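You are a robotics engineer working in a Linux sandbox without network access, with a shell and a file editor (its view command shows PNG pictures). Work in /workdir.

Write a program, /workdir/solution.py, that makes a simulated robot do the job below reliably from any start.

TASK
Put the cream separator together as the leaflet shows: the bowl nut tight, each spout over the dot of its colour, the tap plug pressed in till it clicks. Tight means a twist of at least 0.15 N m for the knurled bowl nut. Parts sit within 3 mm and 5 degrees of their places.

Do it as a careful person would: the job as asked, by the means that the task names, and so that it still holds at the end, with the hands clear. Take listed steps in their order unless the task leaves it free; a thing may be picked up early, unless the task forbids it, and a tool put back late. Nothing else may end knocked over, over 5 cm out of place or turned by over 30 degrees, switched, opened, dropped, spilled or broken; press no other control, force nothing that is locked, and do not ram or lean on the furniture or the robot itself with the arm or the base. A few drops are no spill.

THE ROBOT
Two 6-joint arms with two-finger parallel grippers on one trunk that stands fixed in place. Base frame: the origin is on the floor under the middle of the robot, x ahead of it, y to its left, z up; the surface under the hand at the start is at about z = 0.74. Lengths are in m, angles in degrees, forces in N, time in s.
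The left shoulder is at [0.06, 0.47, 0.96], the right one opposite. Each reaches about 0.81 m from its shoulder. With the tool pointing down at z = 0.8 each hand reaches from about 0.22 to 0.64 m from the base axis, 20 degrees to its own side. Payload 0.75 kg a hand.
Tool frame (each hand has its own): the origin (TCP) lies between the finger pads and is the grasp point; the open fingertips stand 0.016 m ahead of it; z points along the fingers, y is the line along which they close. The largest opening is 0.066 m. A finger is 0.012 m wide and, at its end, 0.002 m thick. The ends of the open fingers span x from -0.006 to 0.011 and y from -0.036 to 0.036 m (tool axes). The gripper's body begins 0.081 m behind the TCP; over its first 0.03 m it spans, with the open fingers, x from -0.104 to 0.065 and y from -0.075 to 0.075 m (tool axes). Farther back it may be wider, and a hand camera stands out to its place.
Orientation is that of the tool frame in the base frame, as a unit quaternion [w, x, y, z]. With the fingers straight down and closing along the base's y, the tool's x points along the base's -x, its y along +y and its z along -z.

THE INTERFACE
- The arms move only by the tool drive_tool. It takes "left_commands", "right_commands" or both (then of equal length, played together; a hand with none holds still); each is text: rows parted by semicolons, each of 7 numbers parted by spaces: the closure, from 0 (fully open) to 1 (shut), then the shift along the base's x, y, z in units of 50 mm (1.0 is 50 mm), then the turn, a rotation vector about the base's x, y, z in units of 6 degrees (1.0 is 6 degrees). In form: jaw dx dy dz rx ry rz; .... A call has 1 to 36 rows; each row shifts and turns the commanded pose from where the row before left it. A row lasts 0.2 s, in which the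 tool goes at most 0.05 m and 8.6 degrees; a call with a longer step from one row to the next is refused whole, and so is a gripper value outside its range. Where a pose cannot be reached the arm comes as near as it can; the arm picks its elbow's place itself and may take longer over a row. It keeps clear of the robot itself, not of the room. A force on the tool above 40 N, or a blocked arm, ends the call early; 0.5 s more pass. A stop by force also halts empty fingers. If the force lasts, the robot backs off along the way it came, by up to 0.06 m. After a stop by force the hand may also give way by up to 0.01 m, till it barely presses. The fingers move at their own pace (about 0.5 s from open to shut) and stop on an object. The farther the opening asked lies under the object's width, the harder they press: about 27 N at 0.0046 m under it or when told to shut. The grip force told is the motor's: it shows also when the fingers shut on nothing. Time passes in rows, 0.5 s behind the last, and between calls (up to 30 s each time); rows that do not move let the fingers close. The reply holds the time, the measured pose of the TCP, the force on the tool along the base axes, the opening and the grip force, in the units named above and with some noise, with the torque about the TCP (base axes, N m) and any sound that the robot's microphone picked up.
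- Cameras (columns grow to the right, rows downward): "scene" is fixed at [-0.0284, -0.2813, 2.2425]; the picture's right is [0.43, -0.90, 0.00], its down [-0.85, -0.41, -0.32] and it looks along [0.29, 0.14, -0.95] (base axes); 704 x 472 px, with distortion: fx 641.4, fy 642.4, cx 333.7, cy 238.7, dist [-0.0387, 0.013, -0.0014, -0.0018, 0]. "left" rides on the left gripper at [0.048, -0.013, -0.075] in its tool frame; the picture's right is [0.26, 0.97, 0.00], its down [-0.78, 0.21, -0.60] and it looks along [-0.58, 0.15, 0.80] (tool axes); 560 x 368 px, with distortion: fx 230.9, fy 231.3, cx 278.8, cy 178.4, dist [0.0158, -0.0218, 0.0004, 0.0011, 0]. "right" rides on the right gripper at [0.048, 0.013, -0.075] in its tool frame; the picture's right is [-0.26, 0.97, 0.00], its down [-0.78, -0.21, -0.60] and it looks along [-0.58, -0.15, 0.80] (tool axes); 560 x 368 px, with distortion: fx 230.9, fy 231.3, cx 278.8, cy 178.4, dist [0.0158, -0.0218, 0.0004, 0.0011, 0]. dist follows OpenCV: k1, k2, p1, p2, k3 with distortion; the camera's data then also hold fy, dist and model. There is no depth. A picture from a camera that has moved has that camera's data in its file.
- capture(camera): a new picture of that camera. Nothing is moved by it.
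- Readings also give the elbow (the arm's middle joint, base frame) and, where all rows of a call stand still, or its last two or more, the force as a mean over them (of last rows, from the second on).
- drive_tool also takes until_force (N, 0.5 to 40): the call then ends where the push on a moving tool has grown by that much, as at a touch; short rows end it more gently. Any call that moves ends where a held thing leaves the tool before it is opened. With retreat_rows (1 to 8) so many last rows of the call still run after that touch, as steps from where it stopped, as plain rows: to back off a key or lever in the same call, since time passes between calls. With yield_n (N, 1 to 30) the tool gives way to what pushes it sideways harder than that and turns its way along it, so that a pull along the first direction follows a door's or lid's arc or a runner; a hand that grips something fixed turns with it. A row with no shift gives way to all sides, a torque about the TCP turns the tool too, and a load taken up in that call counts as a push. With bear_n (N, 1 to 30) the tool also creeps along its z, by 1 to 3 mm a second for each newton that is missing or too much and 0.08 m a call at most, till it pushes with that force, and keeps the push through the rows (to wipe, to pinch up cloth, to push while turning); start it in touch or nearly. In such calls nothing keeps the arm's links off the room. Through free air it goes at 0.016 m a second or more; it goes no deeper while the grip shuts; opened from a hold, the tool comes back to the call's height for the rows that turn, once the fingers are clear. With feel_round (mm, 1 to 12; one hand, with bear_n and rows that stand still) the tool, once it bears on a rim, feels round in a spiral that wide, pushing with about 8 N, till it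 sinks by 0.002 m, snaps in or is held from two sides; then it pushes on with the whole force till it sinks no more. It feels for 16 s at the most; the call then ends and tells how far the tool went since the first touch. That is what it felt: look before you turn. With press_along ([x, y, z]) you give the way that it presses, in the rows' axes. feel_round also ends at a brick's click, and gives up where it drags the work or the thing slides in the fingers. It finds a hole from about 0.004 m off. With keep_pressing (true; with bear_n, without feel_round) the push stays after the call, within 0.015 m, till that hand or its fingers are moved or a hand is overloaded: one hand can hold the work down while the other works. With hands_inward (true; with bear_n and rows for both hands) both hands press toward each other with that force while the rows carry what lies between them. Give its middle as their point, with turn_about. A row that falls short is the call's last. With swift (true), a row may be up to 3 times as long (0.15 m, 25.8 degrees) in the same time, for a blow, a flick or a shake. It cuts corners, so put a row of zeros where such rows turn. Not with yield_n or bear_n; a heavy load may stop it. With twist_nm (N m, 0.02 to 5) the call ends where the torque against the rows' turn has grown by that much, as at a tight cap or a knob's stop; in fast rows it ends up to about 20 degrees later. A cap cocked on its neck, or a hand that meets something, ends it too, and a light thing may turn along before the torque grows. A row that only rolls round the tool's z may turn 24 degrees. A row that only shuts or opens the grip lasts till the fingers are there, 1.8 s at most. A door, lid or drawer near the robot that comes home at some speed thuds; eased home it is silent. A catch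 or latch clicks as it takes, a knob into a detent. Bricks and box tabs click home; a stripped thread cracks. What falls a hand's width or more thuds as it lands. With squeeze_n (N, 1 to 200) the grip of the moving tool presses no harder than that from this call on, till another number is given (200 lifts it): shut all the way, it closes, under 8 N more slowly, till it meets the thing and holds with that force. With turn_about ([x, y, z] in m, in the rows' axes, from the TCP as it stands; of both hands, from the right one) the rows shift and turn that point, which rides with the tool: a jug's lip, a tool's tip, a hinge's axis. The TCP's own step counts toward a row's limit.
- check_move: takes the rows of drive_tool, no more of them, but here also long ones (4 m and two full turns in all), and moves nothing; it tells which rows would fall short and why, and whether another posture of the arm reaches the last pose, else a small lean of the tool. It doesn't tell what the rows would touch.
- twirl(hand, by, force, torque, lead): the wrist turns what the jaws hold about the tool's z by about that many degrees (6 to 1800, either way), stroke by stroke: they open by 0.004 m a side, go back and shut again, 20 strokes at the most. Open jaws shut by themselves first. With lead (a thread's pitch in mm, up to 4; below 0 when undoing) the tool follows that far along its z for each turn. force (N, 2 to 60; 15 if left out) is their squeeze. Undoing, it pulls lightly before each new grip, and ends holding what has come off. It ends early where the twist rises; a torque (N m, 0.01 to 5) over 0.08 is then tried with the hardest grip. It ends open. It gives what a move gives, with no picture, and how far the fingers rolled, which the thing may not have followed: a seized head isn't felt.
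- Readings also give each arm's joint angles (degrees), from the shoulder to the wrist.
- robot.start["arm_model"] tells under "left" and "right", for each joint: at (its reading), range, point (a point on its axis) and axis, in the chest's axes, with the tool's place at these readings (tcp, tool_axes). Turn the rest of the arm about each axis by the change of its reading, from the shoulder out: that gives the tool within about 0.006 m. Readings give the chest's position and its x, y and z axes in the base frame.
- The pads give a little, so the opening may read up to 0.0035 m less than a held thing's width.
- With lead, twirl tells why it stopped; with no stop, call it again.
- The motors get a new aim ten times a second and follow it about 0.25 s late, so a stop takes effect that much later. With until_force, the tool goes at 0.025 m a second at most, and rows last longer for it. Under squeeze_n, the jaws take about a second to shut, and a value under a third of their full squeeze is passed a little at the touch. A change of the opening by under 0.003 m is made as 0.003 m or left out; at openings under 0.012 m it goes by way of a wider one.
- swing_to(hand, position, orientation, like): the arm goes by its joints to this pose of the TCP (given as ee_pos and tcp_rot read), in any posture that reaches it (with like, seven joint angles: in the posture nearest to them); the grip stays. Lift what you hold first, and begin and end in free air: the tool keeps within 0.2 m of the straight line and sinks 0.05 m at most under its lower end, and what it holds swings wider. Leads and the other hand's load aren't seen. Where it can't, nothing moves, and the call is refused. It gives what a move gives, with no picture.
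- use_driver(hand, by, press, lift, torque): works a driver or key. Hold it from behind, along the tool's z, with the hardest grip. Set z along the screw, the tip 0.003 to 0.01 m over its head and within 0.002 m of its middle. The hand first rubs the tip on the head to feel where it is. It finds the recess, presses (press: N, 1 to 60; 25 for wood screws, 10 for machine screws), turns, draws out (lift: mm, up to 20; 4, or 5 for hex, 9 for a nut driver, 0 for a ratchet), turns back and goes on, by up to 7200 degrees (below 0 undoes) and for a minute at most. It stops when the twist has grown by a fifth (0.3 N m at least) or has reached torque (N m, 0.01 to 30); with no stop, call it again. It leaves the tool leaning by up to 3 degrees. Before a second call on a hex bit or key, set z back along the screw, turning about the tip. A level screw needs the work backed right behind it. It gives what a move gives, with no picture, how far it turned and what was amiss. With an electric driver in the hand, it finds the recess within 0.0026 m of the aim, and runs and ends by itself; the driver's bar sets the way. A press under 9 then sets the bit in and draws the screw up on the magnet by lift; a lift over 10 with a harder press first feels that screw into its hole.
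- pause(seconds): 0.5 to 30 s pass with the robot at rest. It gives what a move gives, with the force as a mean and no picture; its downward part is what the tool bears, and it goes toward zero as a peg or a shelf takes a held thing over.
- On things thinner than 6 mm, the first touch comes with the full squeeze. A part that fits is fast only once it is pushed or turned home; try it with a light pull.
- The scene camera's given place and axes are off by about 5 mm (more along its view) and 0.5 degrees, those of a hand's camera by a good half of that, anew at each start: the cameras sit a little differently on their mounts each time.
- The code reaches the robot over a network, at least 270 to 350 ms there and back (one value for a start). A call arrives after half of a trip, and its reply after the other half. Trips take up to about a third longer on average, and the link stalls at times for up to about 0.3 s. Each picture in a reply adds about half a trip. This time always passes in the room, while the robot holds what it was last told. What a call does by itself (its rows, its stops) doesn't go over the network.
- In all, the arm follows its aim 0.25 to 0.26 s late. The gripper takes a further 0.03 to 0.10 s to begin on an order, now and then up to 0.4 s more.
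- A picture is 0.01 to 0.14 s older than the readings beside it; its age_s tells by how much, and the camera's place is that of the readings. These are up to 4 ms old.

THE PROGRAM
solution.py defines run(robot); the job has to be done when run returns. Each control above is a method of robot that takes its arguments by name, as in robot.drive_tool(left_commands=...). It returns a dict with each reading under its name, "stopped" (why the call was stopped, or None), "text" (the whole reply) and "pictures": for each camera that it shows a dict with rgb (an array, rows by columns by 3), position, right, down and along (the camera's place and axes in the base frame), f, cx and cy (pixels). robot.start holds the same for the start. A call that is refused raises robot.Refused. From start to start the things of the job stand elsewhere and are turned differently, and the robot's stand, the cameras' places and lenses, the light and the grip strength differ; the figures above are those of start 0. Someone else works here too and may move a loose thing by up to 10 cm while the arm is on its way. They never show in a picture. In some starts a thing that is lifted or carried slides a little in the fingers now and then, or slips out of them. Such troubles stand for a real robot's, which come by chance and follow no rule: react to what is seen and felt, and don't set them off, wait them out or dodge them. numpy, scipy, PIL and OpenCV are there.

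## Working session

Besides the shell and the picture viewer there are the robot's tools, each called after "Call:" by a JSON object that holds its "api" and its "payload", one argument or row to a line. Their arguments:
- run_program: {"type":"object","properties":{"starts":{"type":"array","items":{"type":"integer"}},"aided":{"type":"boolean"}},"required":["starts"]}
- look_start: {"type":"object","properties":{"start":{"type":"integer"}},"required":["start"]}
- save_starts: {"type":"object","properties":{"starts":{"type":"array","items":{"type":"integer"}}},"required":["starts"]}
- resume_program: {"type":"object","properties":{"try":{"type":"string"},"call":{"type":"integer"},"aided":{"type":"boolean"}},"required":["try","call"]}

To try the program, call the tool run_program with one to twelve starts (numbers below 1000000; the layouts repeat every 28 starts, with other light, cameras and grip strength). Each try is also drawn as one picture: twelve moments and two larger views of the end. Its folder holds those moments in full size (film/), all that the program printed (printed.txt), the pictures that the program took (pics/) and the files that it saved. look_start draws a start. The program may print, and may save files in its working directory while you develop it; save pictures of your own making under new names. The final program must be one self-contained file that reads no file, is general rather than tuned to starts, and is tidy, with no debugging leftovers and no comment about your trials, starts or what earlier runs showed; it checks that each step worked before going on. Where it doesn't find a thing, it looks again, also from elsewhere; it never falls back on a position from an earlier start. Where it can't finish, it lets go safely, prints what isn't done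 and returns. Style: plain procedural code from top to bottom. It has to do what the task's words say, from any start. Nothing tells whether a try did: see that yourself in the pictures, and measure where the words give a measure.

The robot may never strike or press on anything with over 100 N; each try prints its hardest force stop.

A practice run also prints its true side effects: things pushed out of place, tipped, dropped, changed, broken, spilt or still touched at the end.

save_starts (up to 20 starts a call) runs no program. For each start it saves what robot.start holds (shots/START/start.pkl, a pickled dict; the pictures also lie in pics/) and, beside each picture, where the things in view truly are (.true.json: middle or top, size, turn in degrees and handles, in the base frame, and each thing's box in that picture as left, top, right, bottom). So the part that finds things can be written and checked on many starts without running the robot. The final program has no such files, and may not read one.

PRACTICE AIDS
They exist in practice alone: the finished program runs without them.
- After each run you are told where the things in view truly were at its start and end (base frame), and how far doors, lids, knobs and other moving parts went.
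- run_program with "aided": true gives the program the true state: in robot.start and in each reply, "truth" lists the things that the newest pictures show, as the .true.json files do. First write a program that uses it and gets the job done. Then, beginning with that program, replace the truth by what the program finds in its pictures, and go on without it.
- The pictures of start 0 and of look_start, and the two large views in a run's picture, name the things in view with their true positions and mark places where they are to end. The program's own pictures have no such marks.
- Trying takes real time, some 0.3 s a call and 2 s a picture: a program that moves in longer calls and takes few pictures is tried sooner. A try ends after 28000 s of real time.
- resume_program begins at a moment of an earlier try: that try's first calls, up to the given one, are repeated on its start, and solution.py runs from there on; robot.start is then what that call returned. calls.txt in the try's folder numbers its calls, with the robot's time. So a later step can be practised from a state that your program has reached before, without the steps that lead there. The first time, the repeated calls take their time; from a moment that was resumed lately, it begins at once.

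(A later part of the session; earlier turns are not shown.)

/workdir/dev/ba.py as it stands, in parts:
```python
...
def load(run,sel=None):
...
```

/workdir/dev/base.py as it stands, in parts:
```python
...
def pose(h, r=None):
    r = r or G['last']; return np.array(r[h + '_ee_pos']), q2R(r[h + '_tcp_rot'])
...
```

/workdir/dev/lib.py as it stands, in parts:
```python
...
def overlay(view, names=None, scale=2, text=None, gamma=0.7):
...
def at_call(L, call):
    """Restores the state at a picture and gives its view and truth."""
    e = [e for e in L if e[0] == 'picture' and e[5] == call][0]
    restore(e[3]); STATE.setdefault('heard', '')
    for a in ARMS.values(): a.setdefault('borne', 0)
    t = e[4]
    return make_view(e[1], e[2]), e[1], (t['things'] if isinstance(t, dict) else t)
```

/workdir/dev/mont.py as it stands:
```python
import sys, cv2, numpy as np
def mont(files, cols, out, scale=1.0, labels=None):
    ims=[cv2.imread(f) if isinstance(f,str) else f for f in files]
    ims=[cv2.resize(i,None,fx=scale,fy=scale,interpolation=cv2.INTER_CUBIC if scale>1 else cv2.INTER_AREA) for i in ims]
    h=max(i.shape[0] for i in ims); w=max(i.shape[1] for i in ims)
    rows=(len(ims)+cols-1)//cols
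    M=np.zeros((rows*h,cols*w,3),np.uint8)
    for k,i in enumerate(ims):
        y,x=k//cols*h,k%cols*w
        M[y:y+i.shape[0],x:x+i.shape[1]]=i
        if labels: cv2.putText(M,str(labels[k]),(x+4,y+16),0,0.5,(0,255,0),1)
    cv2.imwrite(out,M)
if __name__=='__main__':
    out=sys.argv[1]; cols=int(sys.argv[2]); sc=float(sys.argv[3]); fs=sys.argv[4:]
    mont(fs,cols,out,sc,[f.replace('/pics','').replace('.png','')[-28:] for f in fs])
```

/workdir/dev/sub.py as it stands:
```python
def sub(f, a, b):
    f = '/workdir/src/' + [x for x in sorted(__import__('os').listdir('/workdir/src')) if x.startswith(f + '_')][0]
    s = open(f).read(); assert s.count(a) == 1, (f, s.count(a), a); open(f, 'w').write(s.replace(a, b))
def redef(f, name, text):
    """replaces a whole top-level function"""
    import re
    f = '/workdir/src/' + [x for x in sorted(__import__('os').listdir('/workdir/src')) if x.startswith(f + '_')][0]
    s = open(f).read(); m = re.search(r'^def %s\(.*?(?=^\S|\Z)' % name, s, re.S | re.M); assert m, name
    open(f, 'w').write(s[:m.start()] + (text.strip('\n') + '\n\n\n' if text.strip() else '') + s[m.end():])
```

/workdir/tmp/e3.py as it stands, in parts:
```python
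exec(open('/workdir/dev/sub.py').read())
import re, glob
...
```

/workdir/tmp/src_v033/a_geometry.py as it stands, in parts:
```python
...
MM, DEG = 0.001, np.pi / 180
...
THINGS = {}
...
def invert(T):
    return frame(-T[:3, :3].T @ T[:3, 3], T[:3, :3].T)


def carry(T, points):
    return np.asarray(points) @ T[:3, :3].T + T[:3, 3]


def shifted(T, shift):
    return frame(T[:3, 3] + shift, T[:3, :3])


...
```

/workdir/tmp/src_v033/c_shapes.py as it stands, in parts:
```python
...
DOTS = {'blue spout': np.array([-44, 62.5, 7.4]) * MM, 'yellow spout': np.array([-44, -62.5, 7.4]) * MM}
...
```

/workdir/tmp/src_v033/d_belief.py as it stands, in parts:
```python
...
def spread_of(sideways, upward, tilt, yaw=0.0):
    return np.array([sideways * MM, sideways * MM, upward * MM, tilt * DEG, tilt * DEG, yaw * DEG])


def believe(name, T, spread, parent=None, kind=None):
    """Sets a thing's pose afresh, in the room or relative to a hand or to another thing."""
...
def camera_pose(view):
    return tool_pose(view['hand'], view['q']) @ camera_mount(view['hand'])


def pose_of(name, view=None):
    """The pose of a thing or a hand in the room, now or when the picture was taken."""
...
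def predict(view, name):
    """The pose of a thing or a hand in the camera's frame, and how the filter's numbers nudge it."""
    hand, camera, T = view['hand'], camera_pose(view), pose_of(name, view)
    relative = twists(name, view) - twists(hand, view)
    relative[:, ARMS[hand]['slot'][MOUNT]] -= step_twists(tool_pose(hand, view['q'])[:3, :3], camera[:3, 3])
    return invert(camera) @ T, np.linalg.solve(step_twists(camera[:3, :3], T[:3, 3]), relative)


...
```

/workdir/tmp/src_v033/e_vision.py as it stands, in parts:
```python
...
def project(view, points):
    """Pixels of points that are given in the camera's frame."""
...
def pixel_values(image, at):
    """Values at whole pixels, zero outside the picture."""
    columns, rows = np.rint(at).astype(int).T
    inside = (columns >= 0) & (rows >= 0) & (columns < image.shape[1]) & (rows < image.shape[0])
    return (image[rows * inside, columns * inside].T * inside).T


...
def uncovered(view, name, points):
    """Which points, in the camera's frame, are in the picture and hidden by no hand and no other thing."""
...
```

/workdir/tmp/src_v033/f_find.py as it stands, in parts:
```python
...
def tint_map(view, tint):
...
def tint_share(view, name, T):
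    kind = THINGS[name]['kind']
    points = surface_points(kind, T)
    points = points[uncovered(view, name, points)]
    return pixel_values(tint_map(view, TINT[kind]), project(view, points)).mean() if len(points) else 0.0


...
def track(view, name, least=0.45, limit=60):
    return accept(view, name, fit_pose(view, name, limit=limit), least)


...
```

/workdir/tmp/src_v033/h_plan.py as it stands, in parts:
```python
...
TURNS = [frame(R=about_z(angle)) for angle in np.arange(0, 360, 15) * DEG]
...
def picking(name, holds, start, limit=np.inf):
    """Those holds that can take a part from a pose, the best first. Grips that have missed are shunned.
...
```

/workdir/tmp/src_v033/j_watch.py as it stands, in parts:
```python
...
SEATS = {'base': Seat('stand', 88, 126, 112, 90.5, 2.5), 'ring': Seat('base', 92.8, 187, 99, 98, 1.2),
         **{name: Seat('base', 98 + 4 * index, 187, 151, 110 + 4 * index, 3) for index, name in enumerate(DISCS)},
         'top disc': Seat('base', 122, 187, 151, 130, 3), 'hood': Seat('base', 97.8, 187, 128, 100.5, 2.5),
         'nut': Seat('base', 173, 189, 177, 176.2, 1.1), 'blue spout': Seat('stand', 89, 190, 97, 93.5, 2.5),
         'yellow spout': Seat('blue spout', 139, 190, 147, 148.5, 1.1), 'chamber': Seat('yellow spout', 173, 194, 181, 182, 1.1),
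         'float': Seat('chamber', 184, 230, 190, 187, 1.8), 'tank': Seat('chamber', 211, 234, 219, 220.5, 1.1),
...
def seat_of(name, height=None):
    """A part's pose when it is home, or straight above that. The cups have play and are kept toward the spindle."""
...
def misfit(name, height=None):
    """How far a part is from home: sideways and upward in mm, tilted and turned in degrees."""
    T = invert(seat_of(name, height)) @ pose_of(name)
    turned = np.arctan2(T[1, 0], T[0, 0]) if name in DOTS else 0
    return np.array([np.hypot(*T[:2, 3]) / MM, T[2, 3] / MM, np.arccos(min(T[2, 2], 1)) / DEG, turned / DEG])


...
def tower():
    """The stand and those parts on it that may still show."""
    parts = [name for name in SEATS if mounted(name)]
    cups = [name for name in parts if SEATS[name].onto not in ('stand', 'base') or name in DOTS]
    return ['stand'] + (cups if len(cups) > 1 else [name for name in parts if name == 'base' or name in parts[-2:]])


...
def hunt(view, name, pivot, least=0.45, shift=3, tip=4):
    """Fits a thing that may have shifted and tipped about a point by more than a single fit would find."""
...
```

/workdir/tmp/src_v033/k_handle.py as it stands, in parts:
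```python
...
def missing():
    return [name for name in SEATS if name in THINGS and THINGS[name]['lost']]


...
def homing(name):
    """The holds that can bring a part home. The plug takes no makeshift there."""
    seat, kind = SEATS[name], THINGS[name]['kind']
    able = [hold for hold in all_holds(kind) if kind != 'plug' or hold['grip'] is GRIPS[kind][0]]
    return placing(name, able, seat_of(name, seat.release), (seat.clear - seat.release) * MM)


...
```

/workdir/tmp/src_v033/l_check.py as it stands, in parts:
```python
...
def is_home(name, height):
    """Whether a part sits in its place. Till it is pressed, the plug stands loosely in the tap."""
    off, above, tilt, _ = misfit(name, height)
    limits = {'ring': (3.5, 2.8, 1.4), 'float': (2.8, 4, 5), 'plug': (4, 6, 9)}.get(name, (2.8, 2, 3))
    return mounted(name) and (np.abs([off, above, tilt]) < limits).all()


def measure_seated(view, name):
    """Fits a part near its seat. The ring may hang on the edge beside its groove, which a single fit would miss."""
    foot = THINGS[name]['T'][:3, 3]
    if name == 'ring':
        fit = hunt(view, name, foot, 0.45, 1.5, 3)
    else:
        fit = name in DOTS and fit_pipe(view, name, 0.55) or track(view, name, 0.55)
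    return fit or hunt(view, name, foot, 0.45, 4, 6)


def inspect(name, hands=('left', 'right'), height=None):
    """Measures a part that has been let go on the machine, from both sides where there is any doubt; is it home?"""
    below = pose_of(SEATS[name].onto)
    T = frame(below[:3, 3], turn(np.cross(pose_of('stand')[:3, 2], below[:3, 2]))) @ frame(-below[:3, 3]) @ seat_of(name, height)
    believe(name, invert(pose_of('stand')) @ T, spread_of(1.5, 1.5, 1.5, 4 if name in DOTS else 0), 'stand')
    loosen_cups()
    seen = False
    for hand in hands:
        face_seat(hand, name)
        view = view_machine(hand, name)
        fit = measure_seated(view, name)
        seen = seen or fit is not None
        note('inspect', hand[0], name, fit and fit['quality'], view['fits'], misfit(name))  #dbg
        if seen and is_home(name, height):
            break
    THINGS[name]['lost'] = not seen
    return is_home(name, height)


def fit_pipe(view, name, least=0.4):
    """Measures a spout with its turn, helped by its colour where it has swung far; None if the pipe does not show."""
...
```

View /workdir/tmp/m.png

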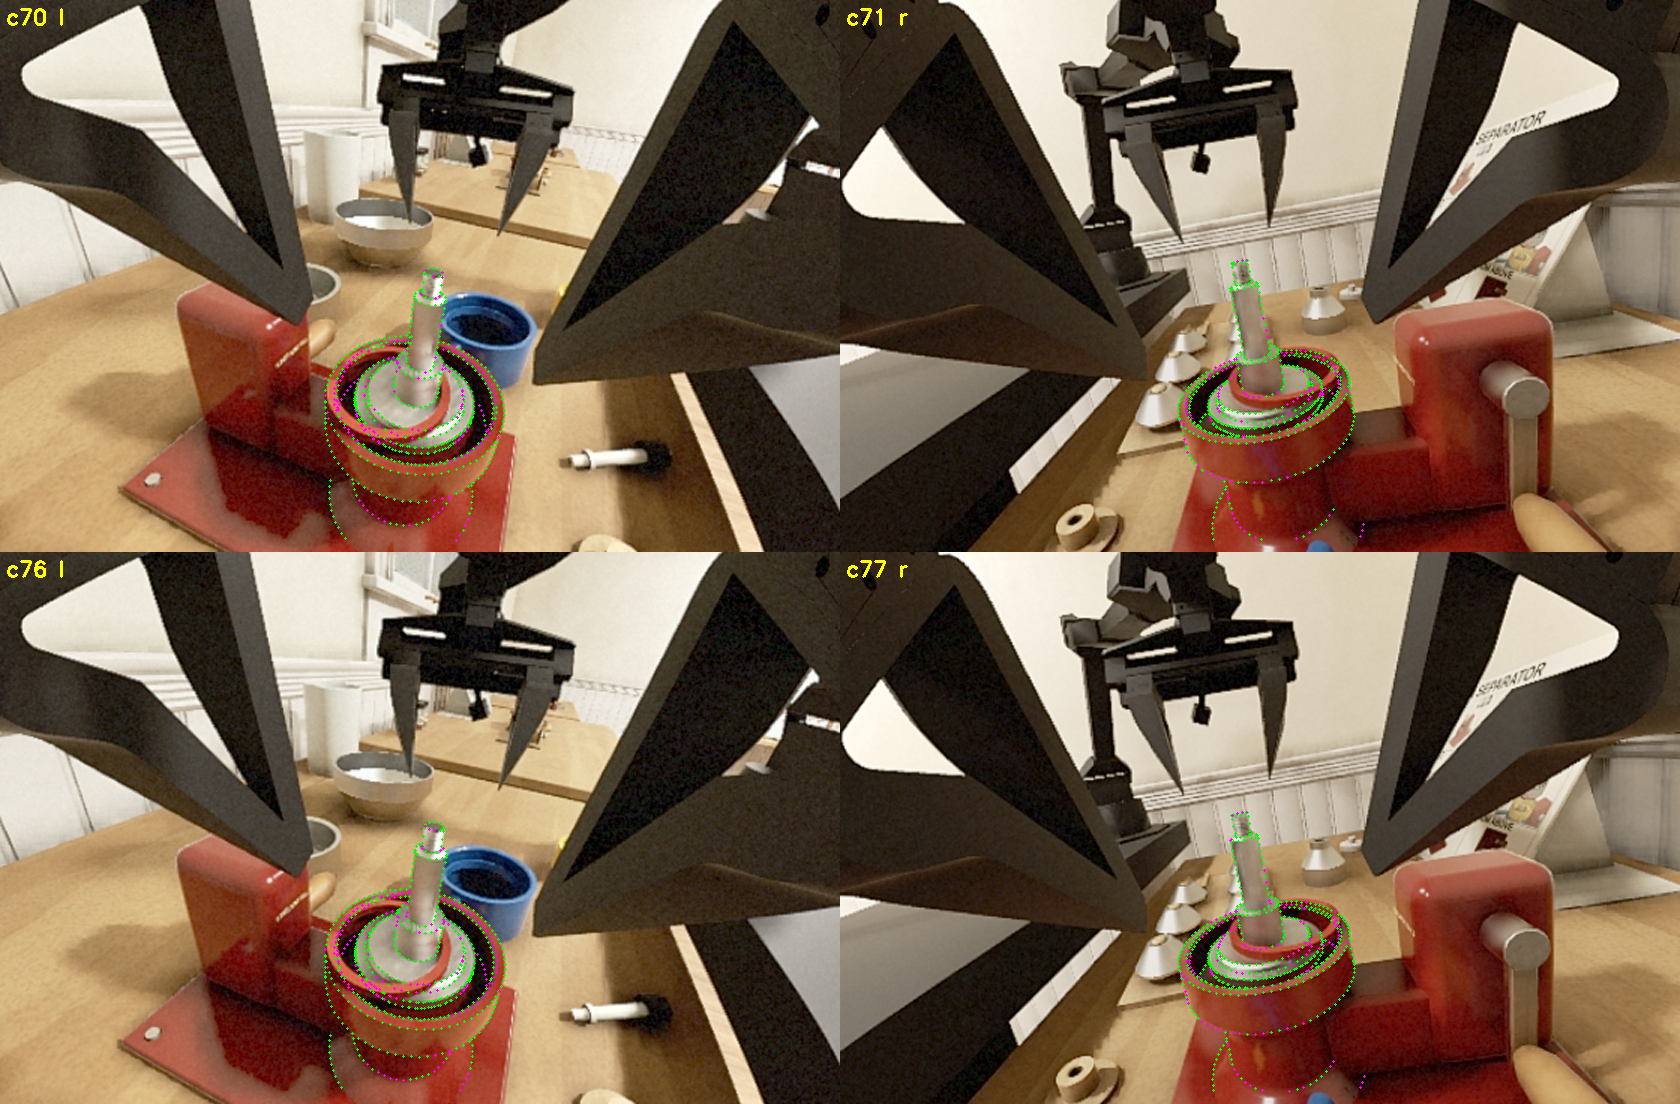

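```bash
cd /workdir; sed -n 150,300p src/f_find.py
```

```text
    return cv2.filter2D(image, -1, part / part.sum())


def find_leaflet(views):
    """The leaflet is an obstacle. Its foot shows behind the stand as a pale strip with bare table before it and at both ends."""
    STATE['leaflet'], grid, best = [], table_grid(5 * MM), 0.25
    pale, _, seen = table_maps(views, grid, grid[..., 0] > pose_of('stand')[0, 3])
    for yaw in np.arange(-20, 21, 2) * DEG:
        along, across = stencil(50, 5, yaw)
        strip, before = (along > 0) & (along < 25), (along > -25) & (along < 0) & (across < 210)
        scores = share(pale, strip & (across < 210)) * share(seen - pale, before)
        scores -= 0.2 * share(pale, strip & (np.abs(across - 228) < 12))
        scores *= grid[..., 0] > pose_of('stand')[0, 3] + PLATE[0][1] * MM
        if scores.max() > best:
            best, foot = scores.max(), frame(grid.reshape(-1, 3)[scores.argmax()], about_z(yaw) @ about_y(26 * DEG))
            STATE['leaflet'] = [box(foot, (0, 60), (-211, 211), (-20, 310))]
    note('leaflet', float(best), STATE['leaflet'] and (foot[:3, 3] - pose_of('stand')[:3, 3]) / MM)  #dbg


def find_plug(views, least):
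    """Searches the table and the stand's plate for a pale stick with a black end."""
    grid, best = table_grid(2.5 * MM), least
    grid[..., 2] = cv2.blur(ground(grid), (17, 17)) + 9 * MM
    bare = (np.abs(grid - pose_of('stand')[:3, 3] - [0.1, 0, 0]) < [0.29, 0.55, 1]).all(-1)
    for back, half in STATE['rack']:
        bare &= (np.abs(carry(back, grid)) > half + 4 * MM)[..., :2].any(-1)
    for back, half in STATE['leaflet']:
        behind, aside, _ = np.moveaxis(carry(back, grid) + half * [1, 0, 0], -1, 0)
        bare &= (behind < -18 * MM) | (np.abs(aside) > half[1] + np.maximum(behind, 0))
    pale, black, seen = table_maps(views, grid, bare)
    for yaw in np.arange(0, 360, 7.5) * DEG:
        along, across = stencil(22, 2.5, yaw)
        shaft, head = (along > -40) & (along < 21) & (across < 3.5), (np.abs(along - 32) < 8) & (across < 9)
        beside = (along > -52) & (along < 21) & (across < 14) & ((across > 9) | (along < -44))
        stick = np.maximum(share(pale, shaft) - 1.5 * share(pale, beside), 0) / (0.25 + 0.75 * share(seen, shaft))
        scores = np.sqrt(stick * np.maximum(share(black - pale, head) + 0.15, 0) / (0.4 + 0.75 * share(seen, head)))
        if scores.max() > best:
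            best = scores.max()
            believe('plug', lying_plug(grid.reshape(-1, 3)[scores.argmax()], yaw), loose_spread('plug', 3))
    note('plug score', float(best), footprint('plug')[0] / MM, pose_of('plug')[:3, 2])  #dbg
    return known('plug')


def pipe_yaw(view, name, T, limit):
    """How far a spout's pipe has swung from the pose T, by where its colour shows round the cup, and how surely."""
    yaws, seen = np.arange(-limit, limit, 2) * DEG, invert(camera_pose(view)) @ T
    axis = carry(SHAPES[name][1]['place'], np.outer(np.arange(62, 114, 4) * MM, UP))
    points = np.concatenate([axis @ about_z(yaw).T for yaw in yaws])
    free = uncovered(view, name, carry(seen, points)) & ~hidden(points, invert(seen)[:3, 3], SHAPES[name][0]['outline'] * 1.06)
    coloured = pixel_values(tint_map(view, TINT[name]), project(view, carry(seen, points))) * free
    shares = coloured.reshape(len(yaws), -1).sum(1) / (free.reshape(len(yaws), -1).sum(1) + 3)
    shares = np.convolve(shares, [0.1, 0.25, 0.3, 0.25, 0.1], 'same')
    return yaws[shares.argmax()], shares.max()


def footprint(name):
    """Where a thing's middle is, and how far round that nothing else can stand."""
    kind = THINGS[name]['kind']
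    if kind == 'plug':
        return carry(pose_of(name), 41 * MM * UP), 8 * MM
    return pose_of(name)[:3, 3], SHAPES[kind][0]['outline'][:, 0].max()


def crowded(name):
    centre, radius = footprint(name)
    others = [footprint(other) for other in THINGS if other != name and known(other) and THINGS[other]['parent'] is None]
    return any(np.linalg.norm((centre - middle)[:2]) < 0.8 * (radius + size) for middle, size in others)


def loose_spread(kind, sideways, disturbed=False):
    """How far a thing may be from where it is supposed to stand."""
    if kind == 'plug':
        return spread_of(sideways, 0.7, 1.2, 8)
    yaw = 3 if kind in DOTS else 0
    return spread_of(sideways, 4, 4, yaw) if disturbed else spread_of(sideways, 0.5 if kind in RACK_LEVEL else 0.2, 0.3, yaw)


def likeness(view, name, limit):
    """How well a picture shows a thing near where it is believed to be, as [(merit, view, fit)]; [] if it would not show."""
    let_wander(view['hand'], view['q'])
    fit = fit_pose(view, name, limit=limit)
    if fit is None or fit['shown'] < 0.27:
        return []
    colour = min(tint_share(view, name, fit['T']) / 0.35, 1)
    return [(fit['quality'] * min(fit['shown'] + 0.55, 1) * colour * (fit['surprise'] < 30), view, fit)]


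def witnesses(views, name):
    """The pictures that were taken near a thing, the nearest first."""
    distances = [np.linalg.norm(camera_pose(view)[:3, 3] - pose_of(name)[:3, 3]) for view in views]
    return [views[index] for index in np.argsort(distances) if distances[index] < 0.48]


def try_candidate(views, name, T, view, disturbed):
    """How well the pictures agree that a thing stands at this pose, the pose made better, and the best view with its fit."""
    kind = THINGS[name]['kind']
    believe(name, T, loose_spread(kind, 30, disturbed))
    if crowded(name):
        return None
    if name in DOTS:
        yaw, sureness = pipe_yaw(view, name, T, 184)
        believe(name, T @ frame(R=about_z(yaw)), loose_spread(kind, 30, disturbed))
        if sureness < 0.35:
            return None
    sightings = likeness(view, name, 5)
    if not sightings or sightings[0][0] < 0.4:
        return 0, T, None, None
    step = STATE['P'] @ predict(view, name)[1].T @ sightings[0][2]['pull']
    T = nudged(THINGS[name]['T'], step[THINGS[name]['slot']])
    believe(name, T, loose_spread(kind, 2, disturbed))
    for other in witnesses(views, name):
        if other is not view and len(sightings) < 4:
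            sightings += likeness(other, name, 60)
    merits = sorted(merit for merit, _, _ in sightings)[-3:]
    _, view, fit = max(sightings, key=lambda sighting: sighting[0] + 0.2 * sighting[2]['shown'] + 0.05 * (sighting[1] is view))
    return (sum(merits) + 0.2) / (len(merits) + 0.5), T, view, fit


def find(views, name, least, disturbed=False):
    """Searches the pictures for a thing, or the newest of them for one that is not where it should be."""
    thing, candidates = THINGS[name], []
    kind, last = thing['kind'], pose_of(name)
    levels = {RACK_LEVEL.get(kind, 0.0)} | ({0.0} if disturbed else set())
    for view, level in itertools.product(views[-1:] if disturbed else views, levels):
        candidates += [(score, T, view) for score, T in upright_candidates(view, kind, level) if score > 0.07]
    tried = []
    for _, T, view in sorted(candidates, key=lambda candidate: -candidate[0]):
        repeats = [merit for merit, other, _, _ in tried if np.linalg.norm(other[:3, 3] - T[:3, 3]) < 0.015]
        result = None if len(repeats) > 3 or any(repeats) else try_candidate(views, name, T, view, disturbed)
        if result:
            tried.append(result)
            if result[0] > 0.7 or len(tried) == 24:
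                break
    merit, T, view, fit = max(tried, key=lambda trial: trial[0], default=(0, None, None, None))
    record('find', name, [(round(t[0], 2), t[1][:2, 3].round(3)) for t in tried])  #dbg
    believe(name, T if merit > least else last, loose_spread(kind, 30, disturbed))
    thing['lost'] = merit <= least
    if merit > least:
        let_wander(view['hand'], view['q'])
        absorb(view, name, fit)
        for other in witnesses(views, name):
            if other is not view:
                let_wander(other['hand'], other['q'])
                track(other, name, 0.5)
    return merit > least
```

```bash
cd /workdir; grep -n "def surface_points" -A14 src/e_vision.py; grep -n "def uncovered" -A32 src/e_vision.py; grep -n "def fit_pose" -A75 src/e_vision.py; ls runs | tail -n 45 | tr '\n' ' '
```

```text
371:def surface_points(kind, T):
372-    """Points on the side of a thing that faces the camera, in the camera's frame."""
373-    solid = SHAPES[kind][0]
374-    outline, eye = solid['outline'], invert(T)[:3, 3]
375-    angles = np.arange(12) * np.pi / 6
376-    points = []
377-    for corner, side in zip(outline, np.diff(outline, axis=0)):
378-        length = np.hypot(*side)
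379-        count = max(1, round(length / (0.3 * outline[:, 0].max())))
380-        for r, z in corner + side * ((np.arange(count) + 0.5) / count)[:, None]:
381-            outward = np.c_[np.cos(angles) * side[1], np.sin(angles) * side[1], np.full(12, -side[0])] / length
382-            ring = np.c_[r * np.cos(angles), r * np.sin(angles), np.full(12, z)] + 0.2 * MM * outward
383-            facing = ((eye - ring) * outward).sum(1) / np.linalg.norm(eye - ring, axis=1)
384-            points.append(ring[facing * length * r > 0.02 * outline[:, 0].max() ** 2])
385-    points = carry(T, np.concatenate(points))
166:def uncovered(view, name, points):
167-    """Which points, in the camera's frame, are in the picture and hidden by no hand and no other thing."""
168-    free = (pixel_values(view['clear'], project(view, points)) > 0) & (points[:, 2] > 0.02)
169-    room = invert(camera_pose(view))
170-    T, balls = view['other_hand']
171-    centres, lengths = carry(room @ T, balls[:, :3]), np.linalg.norm(points, axis=1, keepdims=True)
172-    along = points / lengths @ centres.T
173-    free &= ~(((centres ** 2).sum(1) - along ** 2 < balls[:, 3] ** 2) & (along > 0) & (along < lengths)).any(1)
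174-    for back, half in fixtures():
175-        free &= ~behind_box(back @ invert(room), half, points)
176-    for other, thing in THINGS.items():
177-        if other != name and not thing['lost'] and free.any():
178-            T = room @ pose_of(other, view)
179-            rays = points[free]
180-            nearest = rays * np.clip(rays @ T[:3, 3] / (rays * rays).sum(1), 0, 1)[:, None]
181-            near = np.flatnonzero(free)[np.linalg.norm(nearest - T[:3, 3], axis=1) < REACH[thing['kind']]]
182-            if len(near):
183-                free[near] = ~blocked(thing['kind'], T, points[near] * (1 - 1.5 * MM / lengths[near]))
184-    return free
185-
186-
187-REACH = {kind: max(np.linalg.norm(solid['place'][:3, 3]) + np.hypot(*solid['outline'].T).max() for solid in solids)
188-         for kind, solids in SHAPES.items()}
189-
190-
191-def sum_over_shifts(images, at, reach):
192-    """For each shift of the points by up to reach pixels, the sum of each one's image at its place."""
193-    total = np.zeros((2 * reach + 1, 2 * reach + 1), np.float32)
194-    for image, (column, row) in zip(images, np.rint(at).astype(int) - reach):
195-        patch = image[max(row, 0):max(row + 2 * reach + 1, 0), max(column, 0):max(column + 2 * reach + 1, 0)]
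196-        total[max(-row, 0):max(-row, 0) + patch.shape[0], max(-column, 0):max(-column, 0) + patch.shape[1]] += patch
197-    return total
198-
292:def fit_pose(view, name, edges=None, limit=60):
293-    """Fits a thing to the picture near where it is believed to be; None if too little of it shows."""
294-    T, A = predict(view, name)
295-    fit = {'T': T, 'prior': T, 'C': A @ STATE['P'] @ A.T}
296-    for reach in (None, 3, 2, 1.5):
297-        if reach == 2 and name in DOTS:
298-            swing_pipe(view, name, fit)
299-        if edges is not None:
300-            points, tangents = edges
301-        elif reach in (None, 3) or reach == 2 and name in DOTS:
302-            points, tangents = visible_edges(view, THINGS[name]['kind'], fit['T'])
303-            free = uncovered(view, name, carry(fit['T'], points))
304-            points, tangents, fit['shown'] = points[free], tangents[free], free.mean() if len(free) else 0
305-        if len(points) < 12:
306-            return None
307-        if reach is None:
308-            coarse_match(view, fit, points, tangents, limit)
309-            continue
310-        at, normals = edge_pixels(view, fit['T'], points, tangents)
311-        offsets, strength = nearest_edges(view, at, normals, reach)
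312-        targets = at + offsets[:, None] * normals
313-        pull_to_edges(view, fit, points, targets, normals, np.minimum(strength / 8, 1), 0.15 * reach + 0.2)
314-    at, normals = edge_pixels(view, fit['T'], points, tangents)
315-    offsets, strength = nearest_edges(view, at, normals, 1.5)
316-    matches = np.minimum(strength / 5, 1) * np.exp(-(offsets / 0.9) ** 2)
317-    fit.update(quality=matches.mean(), count=len(points), outlying=matches[np.hypot(points[:, 0], points[:, 1]) > 0.065])
318-    fit['drawn'] = at, matches  #dbg
319-    return fit
320-
321-
322-def finger_edges(width):
323-    points, tangents = [], []
324-    stretches = np.linspace(0.2, 0.95, 24), np.linspace(0.25, 0.75, 8), np.linspace(0.05, 0.8, 24)
325-    for side in (1, -1):
326-        corners = (FINGER_EDGE + [0, width / 2, 0]) * [1, side, 1]
327-        for a, b, parts in zip(corners, corners[1:], stretches):
328-            points += [a + part * (b - a) for part in parts]
329-            tangents += [(b - a) / np.linalg.norm(b - a)] * len(parts)
330-    return np.array(points), np.array(tangents)
331-
332-
333-def calibrate_mount(view):
334-    """Finds how the camera sits on the hand from the outline of the open fingers."""
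335-    view['clear'] = np.ones_like(view['clear'])
336-    fit = fit_pose(view, view['hand'], finger_edges(view['width']))
337-    view.pop('maps', None)
338-    if fit['quality'] > 0.7:
339-        absorb(view, view['hand'], dict(fit, information=4 * fit['information']))
340-    view['clear'] = clear_of_fingers(view)
341-    record('mount', view['hand'], fit['quality'])  #dbg
342-
343-
344-def start_up(robot):
345-    STATE.update(robot=robot, P=np.zeros((0, 0)), rack=[], leaflet=[], missed=[], heard='', chance=np.random.default_rng(0))
346-    THINGS.clear()
347-    for hand in SIDE:
348-        ARMS[hand] = {'jaw': 0.0, 'way': np.zeros(6), 'errors': np.zeros(len(ARM_SPREAD)), 'slot': new_slot(ARM_SPREAD)}
349-    take_readings(robot.start)
350-    for hand, arm in ARMS.items():
351-        arm['aim'] = arm['q'] + lead(hand, arm['q'], arm['way'])
352-        arm['seen_at'] = arm['q']
353-        picture = robot.start['pictures'][hand]
354-        arm['mount'] = invert(forward(hand, arm['q'])) @ given_camera(picture)
355-        arm['lens'] = {'hand': hand, 'size': picture['rgb'].shape[:2], 'dist': picture['dist'],
356-                       'focal': np.array([picture['f'], picture['fy']]), 'centre': np.array([picture['cx'], picture['cy']])}
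357-    for hand in SIDE:
358-        calibrate_mount(make_view(hand, robot.start['pictures'][hand]))
359-    STATE['blank filter'] = STATE['P'].copy(), {hand: arm['errors'].copy() for hand, arm in ARMS.items()}
360-
361-
362-def forget_things():
363-    """Takes the filter back to before any part was seen, so that a wrong fit leaves no trace."""
364-    P, errors = STATE['blank filter']
365-    STATE.update(P=P.copy(), rack=[], leaflet=[])
366-    THINGS.clear()
367-    for hand, arm in ARMS.items():
030_start35 030_start39 030_start40 030_start41 030_start45 030_start52 030_start53 030_start54 030_start55 031_start28 031_start32 031_start33 031_start35 031_start39 031_start40 031_start41 031_start45 031_start52 031_start53 031_start54 031_start55 032_start56 032_start60 032_start61 032_start63 032_start64 032_start66 032_start68 032_start69 032_start73 032_start80 032_start81 032_start82 033_start100 033_start102 033_start103 033_start104 033_start85 033_start86 033_start87 033_start90 033_start93 033_start95 033_start98 033_start99 
```

```bash
cd /workdir; cat > dev/t78.py <<'E'
# ring inspection: colour
exec(open('/workdir/dev/lib.py').read())
import re, time
def note(*w): pass
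def redness(view, T):
    top = np.array([carry(T @ way, np.array([32.4, 0, 4.8]) * MM) for way in TURNS])
    points = carry(invert(camera_pose(view)), top)
    points = points[uncovered(view, 'ring', points)]
    return pixel_values(tint_map(view, 'red'), project(view, points)).sum() / (len(points) + 1)
for d in sys.argv[1:]:
    L=pickle.load(open(d+'/log.pkl','rb')); n=0
    for e in L:
        if e[0]=='note' and re.match(r'inspect . ring',e[2]):
            try: view,hand,truth=at_call(L,e[1])
            except Exception: continue
            n+=1
            if n>2: break
            for m in tower():
                if m!='ring': track(view,m)
            seat=seat_of('ring'); t=time.time()
            res=[(redness(view,shifted(seat,np.array([x,y,4*(np.hypot(x,y)>3)])*MM)),x,y) for x in range(-16,17,2) for y in range(-16,17,2) if np.hypot(x,y)<18]
            res.sort(reverse=True)
            print(d[-11:],e[1],hand[0],'home %.2f share %.2f'%(redness(view,seat),tint_share(view,'ring',predict(view,'ring')[0])),[(round(float(a),2),x,y) for a,x,y in res[:4]],'%.1fs'%(time.time()-t),e[2].split('] [')[-1][:16],flush=True)
E
OMP_NUM_THREADS=1 python3 dev/t78.py runs/033_start* runs/032_start*
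```

```text
33_start100 75 r home 0.95 share 0.81 [(0.95, -2, -2), (0.95, 2, 0), (0.95, 2, -2), (0.95, 2, -6)] 0.4s 1.3 0.8 0.3 0. ]
33_start102 147 r home 0.95 share 0.81 [(0.95, 0, 0), (0.95, -2, -6), (0.95, -2, -8), (0.95, -2, -10)] 0.4s 1.5 0.8 0.2 0. ]
33_start103 84 r home 0.86 share 0.76 [(0.95, 2, -8), (0.95, 2, -10), (0.95, 2, -12), (0.95, 0, -2)] 0.5s 2.2 1.  0.2 0. ]
33_start104 69 r home 0.95 share 0.71 [(0.95, 2, -2), (0.95, 2, -8), (0.95, 2, -10), (0.95, 0, 0)] 0.4s 1.  0.4 0.4 0. ]
033_start85 70 l home 0.09 share 0.11 [(0.95, 14, 10), (0.95, 14, 8), (0.95, 12, 10), (0.91, 12, 8)] 0.4s  1.4 -3.3  0.6  
033_start85 71 r home 0.19 share 0.14 [(0.95, 14, 6), (0.95, 14, 4), (0.9, 14, 8), (0.9, 14, 2)] 0.5s  1.4 -4.1  0.1  
033_start86 70 r home 0.95 share 0.94 [(0.95, -2, -2), (0.95, 2, 0), (0.95, 2, -2), (0.95, 2, -6)] 0.6s 0.6 0.8 0.1 0. ]
033_start87 73 r home 0.95 share 0.88 [(0.95, 2, -8), (0.95, 2, -10), (0.95, 0, 0), (0.95, 0, -2)] 0.4s 1.9 1.3 0.4 0. ]
033_start90 69 r home 0.86 share 0.65 [(0.95, 2, -2), (0.95, 2, -8), (0.95, 2, -10), (0.95, 0, -2)] 0.4s 2.3 0.9 0.2 0. ]
033_start93 68 r home 0.90 share 0.82 [(0.95, 4, -8), (0.95, 2, -8), (0.95, 2, -10), (0.95, 0, -2)] 0.4s 3.  2.7 2.9 0. ]
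033_start93 70 l home 0.95 share 0.72 [(0.95, 2, 0), (0.95, 0, 6), (0.95, 0, 4), (0.95, 0, 2)] 0.4s 1.9 1.9 3.  0. ]
033_start95 81 r home 0.95 share 0.88 [(0.95, -2, 0), (0.95, -2, -2), (0.95, -6, -10), (0.95, -6, -12)] 0.4s 2.9 1.4 0.2 0. ]
033_start98 93 r home 0.86 share 0.81 [(0.95, 0, -2), (0.95, 0, -8), (0.95, -2, -8), (0.95, -2, -10)] 0.4s 2.7 1.4 0.4 0. ]
033_start99 73 r home 0.95 share 0.62 [(0.95, 2, 2), (0.95, 2, -4), (0.95, 2, -6), (0.95, 0, 2)] 0.4s 0.5 2.2 3.  0. ]
033_start99 75 l home 0.95 share 0.89 [(0.95, 2, 0), (0.95, 0, 4), (0.95, 0, 2), (0.95, -2, 6)] 0.4s 1.5 2.3 3.4 0. ]
032_start56 83 r home 0.95 share 0.82 [(0.95, -2, -8), (0.95, -2, -10), (0.95, 2, -2), (0.95, 2, -8)] 0.4s 0.9 0.4 0.5 0. ]
032_start60 74 r home 0.95 share 0.81 [(0.95, -2, -2), (0.95, 2, -2), (0.95, 2, -8), (0.95, 2, -10)] 0.4s 0.8 0.4 0.2 0. ]
032_start61 90 r home 0.95 share 1.00 [(0.95, 0, -2), (0.95, -2, -6), (0.95, -2, -8), (0.95, -4, -8)] 0.5s 1.5 0.9 0.3 0. ]
032_start63 77 r home 0.91 share 0.62 [(0.95, 2, -4), (0.95, 2, -6), (0.95, 4, -4), (0.95, 2, 2)] 0.4s 0.7 1.9 2.  0. ]
032_start64 72 r home 0.86 share 0.94 [(0.95, 0, -2), (0.95, 0, -8), (0.95, 0, -10), (0.95, -2, 0)] 0.4s  1.6 -0.5  1.3  
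032_start66 69 r home 0.95 share 0.76 [(0.95, 2, -6), (0.95, 2, -8), (0.95, 2, -10), (0.95, 0, 0)] 0.4s 0.6 0.7 0.1 0. ]
032_start69 74 r home 0.95 share 0.75 [(0.95, 2, -6), (0.95, 0, 0), (0.95, 0, -2), (0.95, 0, -6)] 0.5s 1.5 1.2 0.1 0. ]
032_start73 76 r home 0.91 share 0.94 [(0.95, 0, -2), (0.95, -2, -4), (0.95, -2, -6), (0.95, -4, -8)] 0.4s 0.6 0.6 0.2 0. ]
032_start80 71 r home 0.95 share 0.94 [(0.95, 0, -10), (0.95, 0, -12), (0.95, -2, 0), (0.95, -2, -6)] 0.4s 2.  1.5 0.2 0. ]
032_start81 78 r home 0.95 share 0.81 [(0.95, 2, -2), (0.95, 2, -6), (0.95, 0, 0), (0.95, 0, -2)] 0.4s 1.1 0.7 0.1 0. ]
032_start82 73 r home 0.95 share 0.81 [(0.95, 2, 2), (0.95, 2, -4), (0.95, 2, -6), (0.95, 0, 2)] 0.4s 0.8 2.5 0.8 0. ]
```

```bash
cd /workdir; cp -r src tmp/src_v033b 2>/dev/null; grep -n "def believe" -A22 src/d_belief.py; python3 - <<'E'
exec(open('/workdir/dev/sub.py').read())
redef('l','measure_seated','''
def ring_redness(view, T):
    """How much of the ring's top shows red if it lies at this pose."""
    points = carry(invert(camera_pose(view)) @ T, np.array([carry(way, np.array([32.4, 0, 4.8]) * MM) for way in TURNS]))
    points = points[uncovered(view, 'ring', points)]
    return pixel_values(tint_map(view, 'red'), project(view, points)).sum() / (len(points) + 1)


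def fit_ring(view):
    """Measures the ring on the machine. It may hang on the edge beside its groove or lie anywhere round the column."""
    if ring_redness(view, pose_of('ring')) < 0.7:
        shifts = [np.array([x, y, 4]) * MM for x, y in itertools.product(range(-18, 19, 2), repeat=2) if np.hypot(x, y) < 19]
        shares = np.array([ring_redness(view, shifted(seat_of('ring'), shift)) for shift in shifts])
        if shares.max() < 0.6:
            return None
        shift = np.average(shifts, 0, np.exp(30 * shares))
        believe('ring', invert(pose_of('stand')) @ shifted(seat_of('ring'), shift), spread_of(2, 1.5, 2), 'stand')
    fit = hunt(view, 'ring', THINGS['ring']['T'][:3, 3], 0.45, 1.5, 3)
    return fit if ring_redness(view, pose_of('ring')) > 0.6 else None


def measure_seated(view, name):
    """Fits a part near its seat; None if it does not show there."""
    if name == 'ring':
        return fit_ring(view)
    fit = name in DOTS and fit_pipe(view, name, 0.55) or track(view, name, 0.55)
    return fit or hunt(view, name, THINGS[name]['T'][:3, 3], 0.45, 4, 6)
''')
sub('l',"""    below = pose_of(SEATS[name].onto)
""","""    below, dropped = pose_of(SEATS[name].onto), name in missing()
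""")
sub('l',"if seen and is_home(name, height):","if seen and is_home(name, height) and not dropped:")
E
cat > dev/t79.py <<'E'
# ring inspection: new measure on logged pictures
exec(open('/workdir/dev/lib.py').read())
import re, time
def note(*w): pass
for d in sys.argv[1:]:
    L=pickle.load(open(d+'/log.pkl','rb')); n=0; ims=[]
    for e in L:
        if e[0]=='note' and re.match(r'inspect . ring',e[2]):
            try: view,hand,truth=at_call(L,e[1])
            except Exception: continue
            n+=1
            if n>4: break
            if n%2==0 and '85' in d: believe('ring',keep,spread_of(1.5,1.5,1.5),'stand')
            for m in tower():
                if m!='ring': track(view,m)
            f=fit_ring(view); keep=THINGS['ring']['T']
            print(d[-11:],e[1],hand[0],f and round(float(f['quality']),2),'red %.2f'%ring_redness(view,pose_of('ring')),misfit('ring').round(1),(keep[:3,3]/MM).round(1),e[2].split('] [')[-1][:16],flush=True)
            if '85' in d:
                ims.append(overlay(view,['ring'],1.5))
                if n%2==0:
                    THINGS['ring']['lost']=False
                    p=picking('ring',homing('ring'),pose_of('ring')); print([(h['hand'],h['tilt'],round(h['cost'],2)) for h in p[:3]])
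    if ims: cv2.imwrite('/workdir/tmp/m.png',np.vstack([np.hstack(ims[:2]),np.hstack(ims[2:4])]))
E
OMP_NUM_THREADS=1 python3 dev/t79.py runs/033_start{85,93,99,98,103}
```

```text
20:def believe(name, T, spread, parent=None, kind=None):
21-    """Sets a thing's pose afresh, in the room or relative to a hand or to another thing."""
22-    if name not in THINGS:
23-        THINGS[name] = {'kind': kind or name, 'slot': new_slot(spread)}
24-    slot = THINGS[name]['slot']
25-    THINGS[name].update(T=T, parent=parent, lost=False)
26-    STATE['P'][slot] = 0
27-    STATE['P'][:, slot] = 0
28-    STATE['P'][np.ix_(slot, slot)] = np.diag(np.square(spread)) if np.ndim(spread) == 1 else spread
29-
30-
31-def known(name):
32-    return name in THINGS and not THINGS[name]['lost']
33-
34-
35-def joint_errors(hand, q):
36-    errors = ARMS[hand]['errors']
37-    return errors[OFFSET] + errors[WANDER] + np.r_[0, errors[SAG], 0] * gravity_levers(hand, q)
38-
39-
40-def tool_pose(hand, q=None):
41-    """Where the tool truly is at these readings."""
42-    q = ARMS[hand]['q'] if q is None else q
033_start85 70 l 0.78 red 0.95 [15.9  4.4  0.2  0. ] [13.8  8.4 97.2]  1.4 -3.3  0.6  
033_start85 71 r 0.82 red 0.95 [15.4  4.2  0.5  0. ] [13.8  7.2 97. ]  1.4 -4.1  0.1  
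[('left', 45, np.float64(3.8)), ('right', 45, np.float64(3.97)), ('left', 50, np.float64(4.09))]
033_start85 76 l 0.79 red 0.95 [15.9  4.5  0.4  0. ] [13.7  8.5 97.3]  1.5 -3.1  0.6  
033_start85 77 r 0.77 red 0.95 [15.3  4.4  0.4  0. ] [13.9  6.9 97.2]  0.8 -4.7  0.5  
[('left', 45, np.float64(3.84)), ('right', 45, np.float64(3.97)), ('left', 50, np.float64(4.13))]
033_start93 68 r 0.7 red 0.95 [3.  2.7 2.9 0. ] [ 0.9 -4.2 96.6] 3.  2.7 2.9 0. ]
033_start93 70 l 0.84 red 0.95 [1.9 1.9 3.  0. ] [-0.1  0.6 95.9] 1.9 1.9 3.  0. ]
033_start93 75 l 0.84 red 0.95 [0.5 2.7 2.9 0. ] [-0.   0.5 95.9] 0.5 2.7 2.9 0. ]
033_start93 76 r 0.74 red 0.95 [3.7 2.7 2.5 0. ] [ 0.8 -3.7 96. ] 3.8 2.8 2.7 0. ]
033_start99 73 r 0.86 red 0.95 [0.5 2.2 3.  0. ] [ 0.5 -0.1 95.1] 0.5 2.2 3.  0. ]
033_start99 75 l 0.74 red 0.95 [1.5 2.3 3.4 0. ] [-0.1  1.3 95.2] 1.5 2.3 3.4 0. ]
033_start99 80 l 0.75 red 0.91 [1.8 2.6 3.1 0. ] [-0.3  1.6 95.5] 1.8 2.6 3.1 0. ]
033_start99 81 r 0.87 red 0.91 [0.6 2.3 3.1 0. ] [ 0.5 -0.3 95.2] 0.5 2.1 3.  0. ]
033_start98 93 r 0.68 red 0.95 [2.7 1.4 0.4 0. ] [-1.4 -2.1 94.2] 2.7 1.4 0.4 0. ]
33_start103 84 r 0.69 red 0.95 [2.2 1.  0.2 0. ] [ 0.6 -3.2 94.6] 2.2 1.  0.2 0. ]
```

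```bash
cd /workdir; cat dev/t77.py; cat dev/plugs.py | head -n 40; ls shots | tr '\n' ' '; cat dev/xmain.py; cat dev/umain_tail.py
```

```text
import sys; sys.path.insert(0,'/workdir/dev')
from lib import *
L = load_log('033_start100')
v, hand, _ = at_call(L, 591)
st = pose_of('stand')
print('stand', st[:3, 3], np.arctan2(st[1,0], st[0,0]) / DEG, 'plug', carry(invert(st), [carry(pose_of('plug'), z * MM * UP) for z in (0, 82)]) / MM)
for e in L:
    if e[0] == 'reply' and 591 <= e[1]['call'] <= 612:
        q = e[2]['right'][0]; T = tool_pose('right', q)
        b = hand_balls(e[1]['right_gripper_width'])
        g = np.array([gaps([T], b[i:i+1], ['plug'])[0] for i in range(len(b))])
        print(e[1]['call'], (carry(invert(st), carry(T, FINGERTIP)) / MM).round(1), e[1]['right_contact_force'], e[1]['right_gripper_width'], 'gap %.1f' % (g.min() / MM), (b[g.argmin()] / MM).round(), (carry(invert(st), carry(T, b[g.argmin(), :3])) / MM).round(), e[1]['stopped'] and 'STOP')
print(T[:3, :3].round(2))
for e in L:
    if e[0] == 'reply' and 590 <= e[1]['call'] <= 607:
        q, aim, way = e[2]['right']
        print(e[1]['call'], (q / DEG).round(1), ((aim - q) / DEG).round(1), e[1]['right_wrist_torque'], 'fore %.0f' % (gaps([forearm_pose('right', q)], FOREARM_BALLS)[0] / MM), e[1].get('heard'))
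v, hand, _ = at_call(L, 603)
im = draw(v, [], 3.5, 0.6)
cv2.imwrite('/workdir/tmp/m.png', im)
exec(open('/workdir/dev/lib.py').read())
import os
rows={}
for d in sorted(glob.glob('/workdir/runs/%s*'%sys.argv[1])):
    if not os.path.exists(d+'/log.pkl'): continue
    L=pickle.load(open(d+'/log.pkl','rb')); P=[e for e in L if e[0]=='picture']
    T=[t for e in P for t in (e[4]['things'] if isinstance(e[4],dict) else e[4] or []) if t['name']=='tap plug']
    n=[e[2] for e in L if e[0]=='note' and e[2].startswith('find plug')]
    restore(P[-1][3]); s=pose_of('stand')[:3,3]
    print(d[-8:], 'stand',(s[:2]/MM).round(), 'plug rel', T and (((np.array(T[0]['centre'])-s)/MM).round(), T[0]['yaw'], T[0]['tilt']), 'belief', not THINGS['plug']['lost'], ((footprint('plug')[0]-s)/MM).round(), pose_of('plug')[:3,2].round(2))
0 1 10 11 12 13 14 15 16 17 18 19 2 20 21 22 23 24 25 26 27 28 29 3 4 5 6 7 8 9 def run(robot):
    robot = Counted(robot)
    try:
        if RESUME:
            load_checkpoint(robot, *RESUME)
        else:
            start_up(robot)
            survey()
            checkpoint('survey')
        for name in list(SEATS):
            if name not in PARTS: del SEATS[name]
        todo = list(job_steps())
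        if RESUME and RESUME[1] != 'survey':
            todo = todo[int(RESUME[1].split()[0]) + 1:]
        first = len(list(job_steps())) - len(todo)
        for index, (aim, step, names) in enumerate(todo, first):
            persist(step, names, [n for _, _, ns in list(job_steps())[:index] for n in ns])
            note('DONE', aim, truth_of(*TRUTH.get(names[0], names)) if names else '')
            checkpoint('%d %s' % (index, aim))
            save_log()
    except Exception as e:
        import traceback; note('CRASH', traceback.format_exc()); print('CRASH', repr(e))
    try:
        free_hands(); park('right'); park('left')
    except Exception as e:
        import traceback; note('CRASH', traceback.format_exc()); print('CRASH', repr(e))
    save_log()
TRUTH = {'blue spout': ['skim'], 'yellow spout': ['spout'], 'chamber': ['chamber', 'spout'], 'tank': ['tank', 'spout'], 'plug': ['plug', 'tank'], 'top disc': ['brass']}


_run, _persist = run, persist
def persist(step, names, fitted):
    _persist(step, names, fitted)
    note('DONE', step.__name__, *names)
    if step.__name__ != 'fit_part' or names[0] not in DISCS: checkpoint(step.__name__ + ' ' + ' '.join(names))
    if step.__name__ in ('survey', 'tighten'): save_log()
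def run(robot):
    try: _run(Counted(robot))
    finally: save_log()
```

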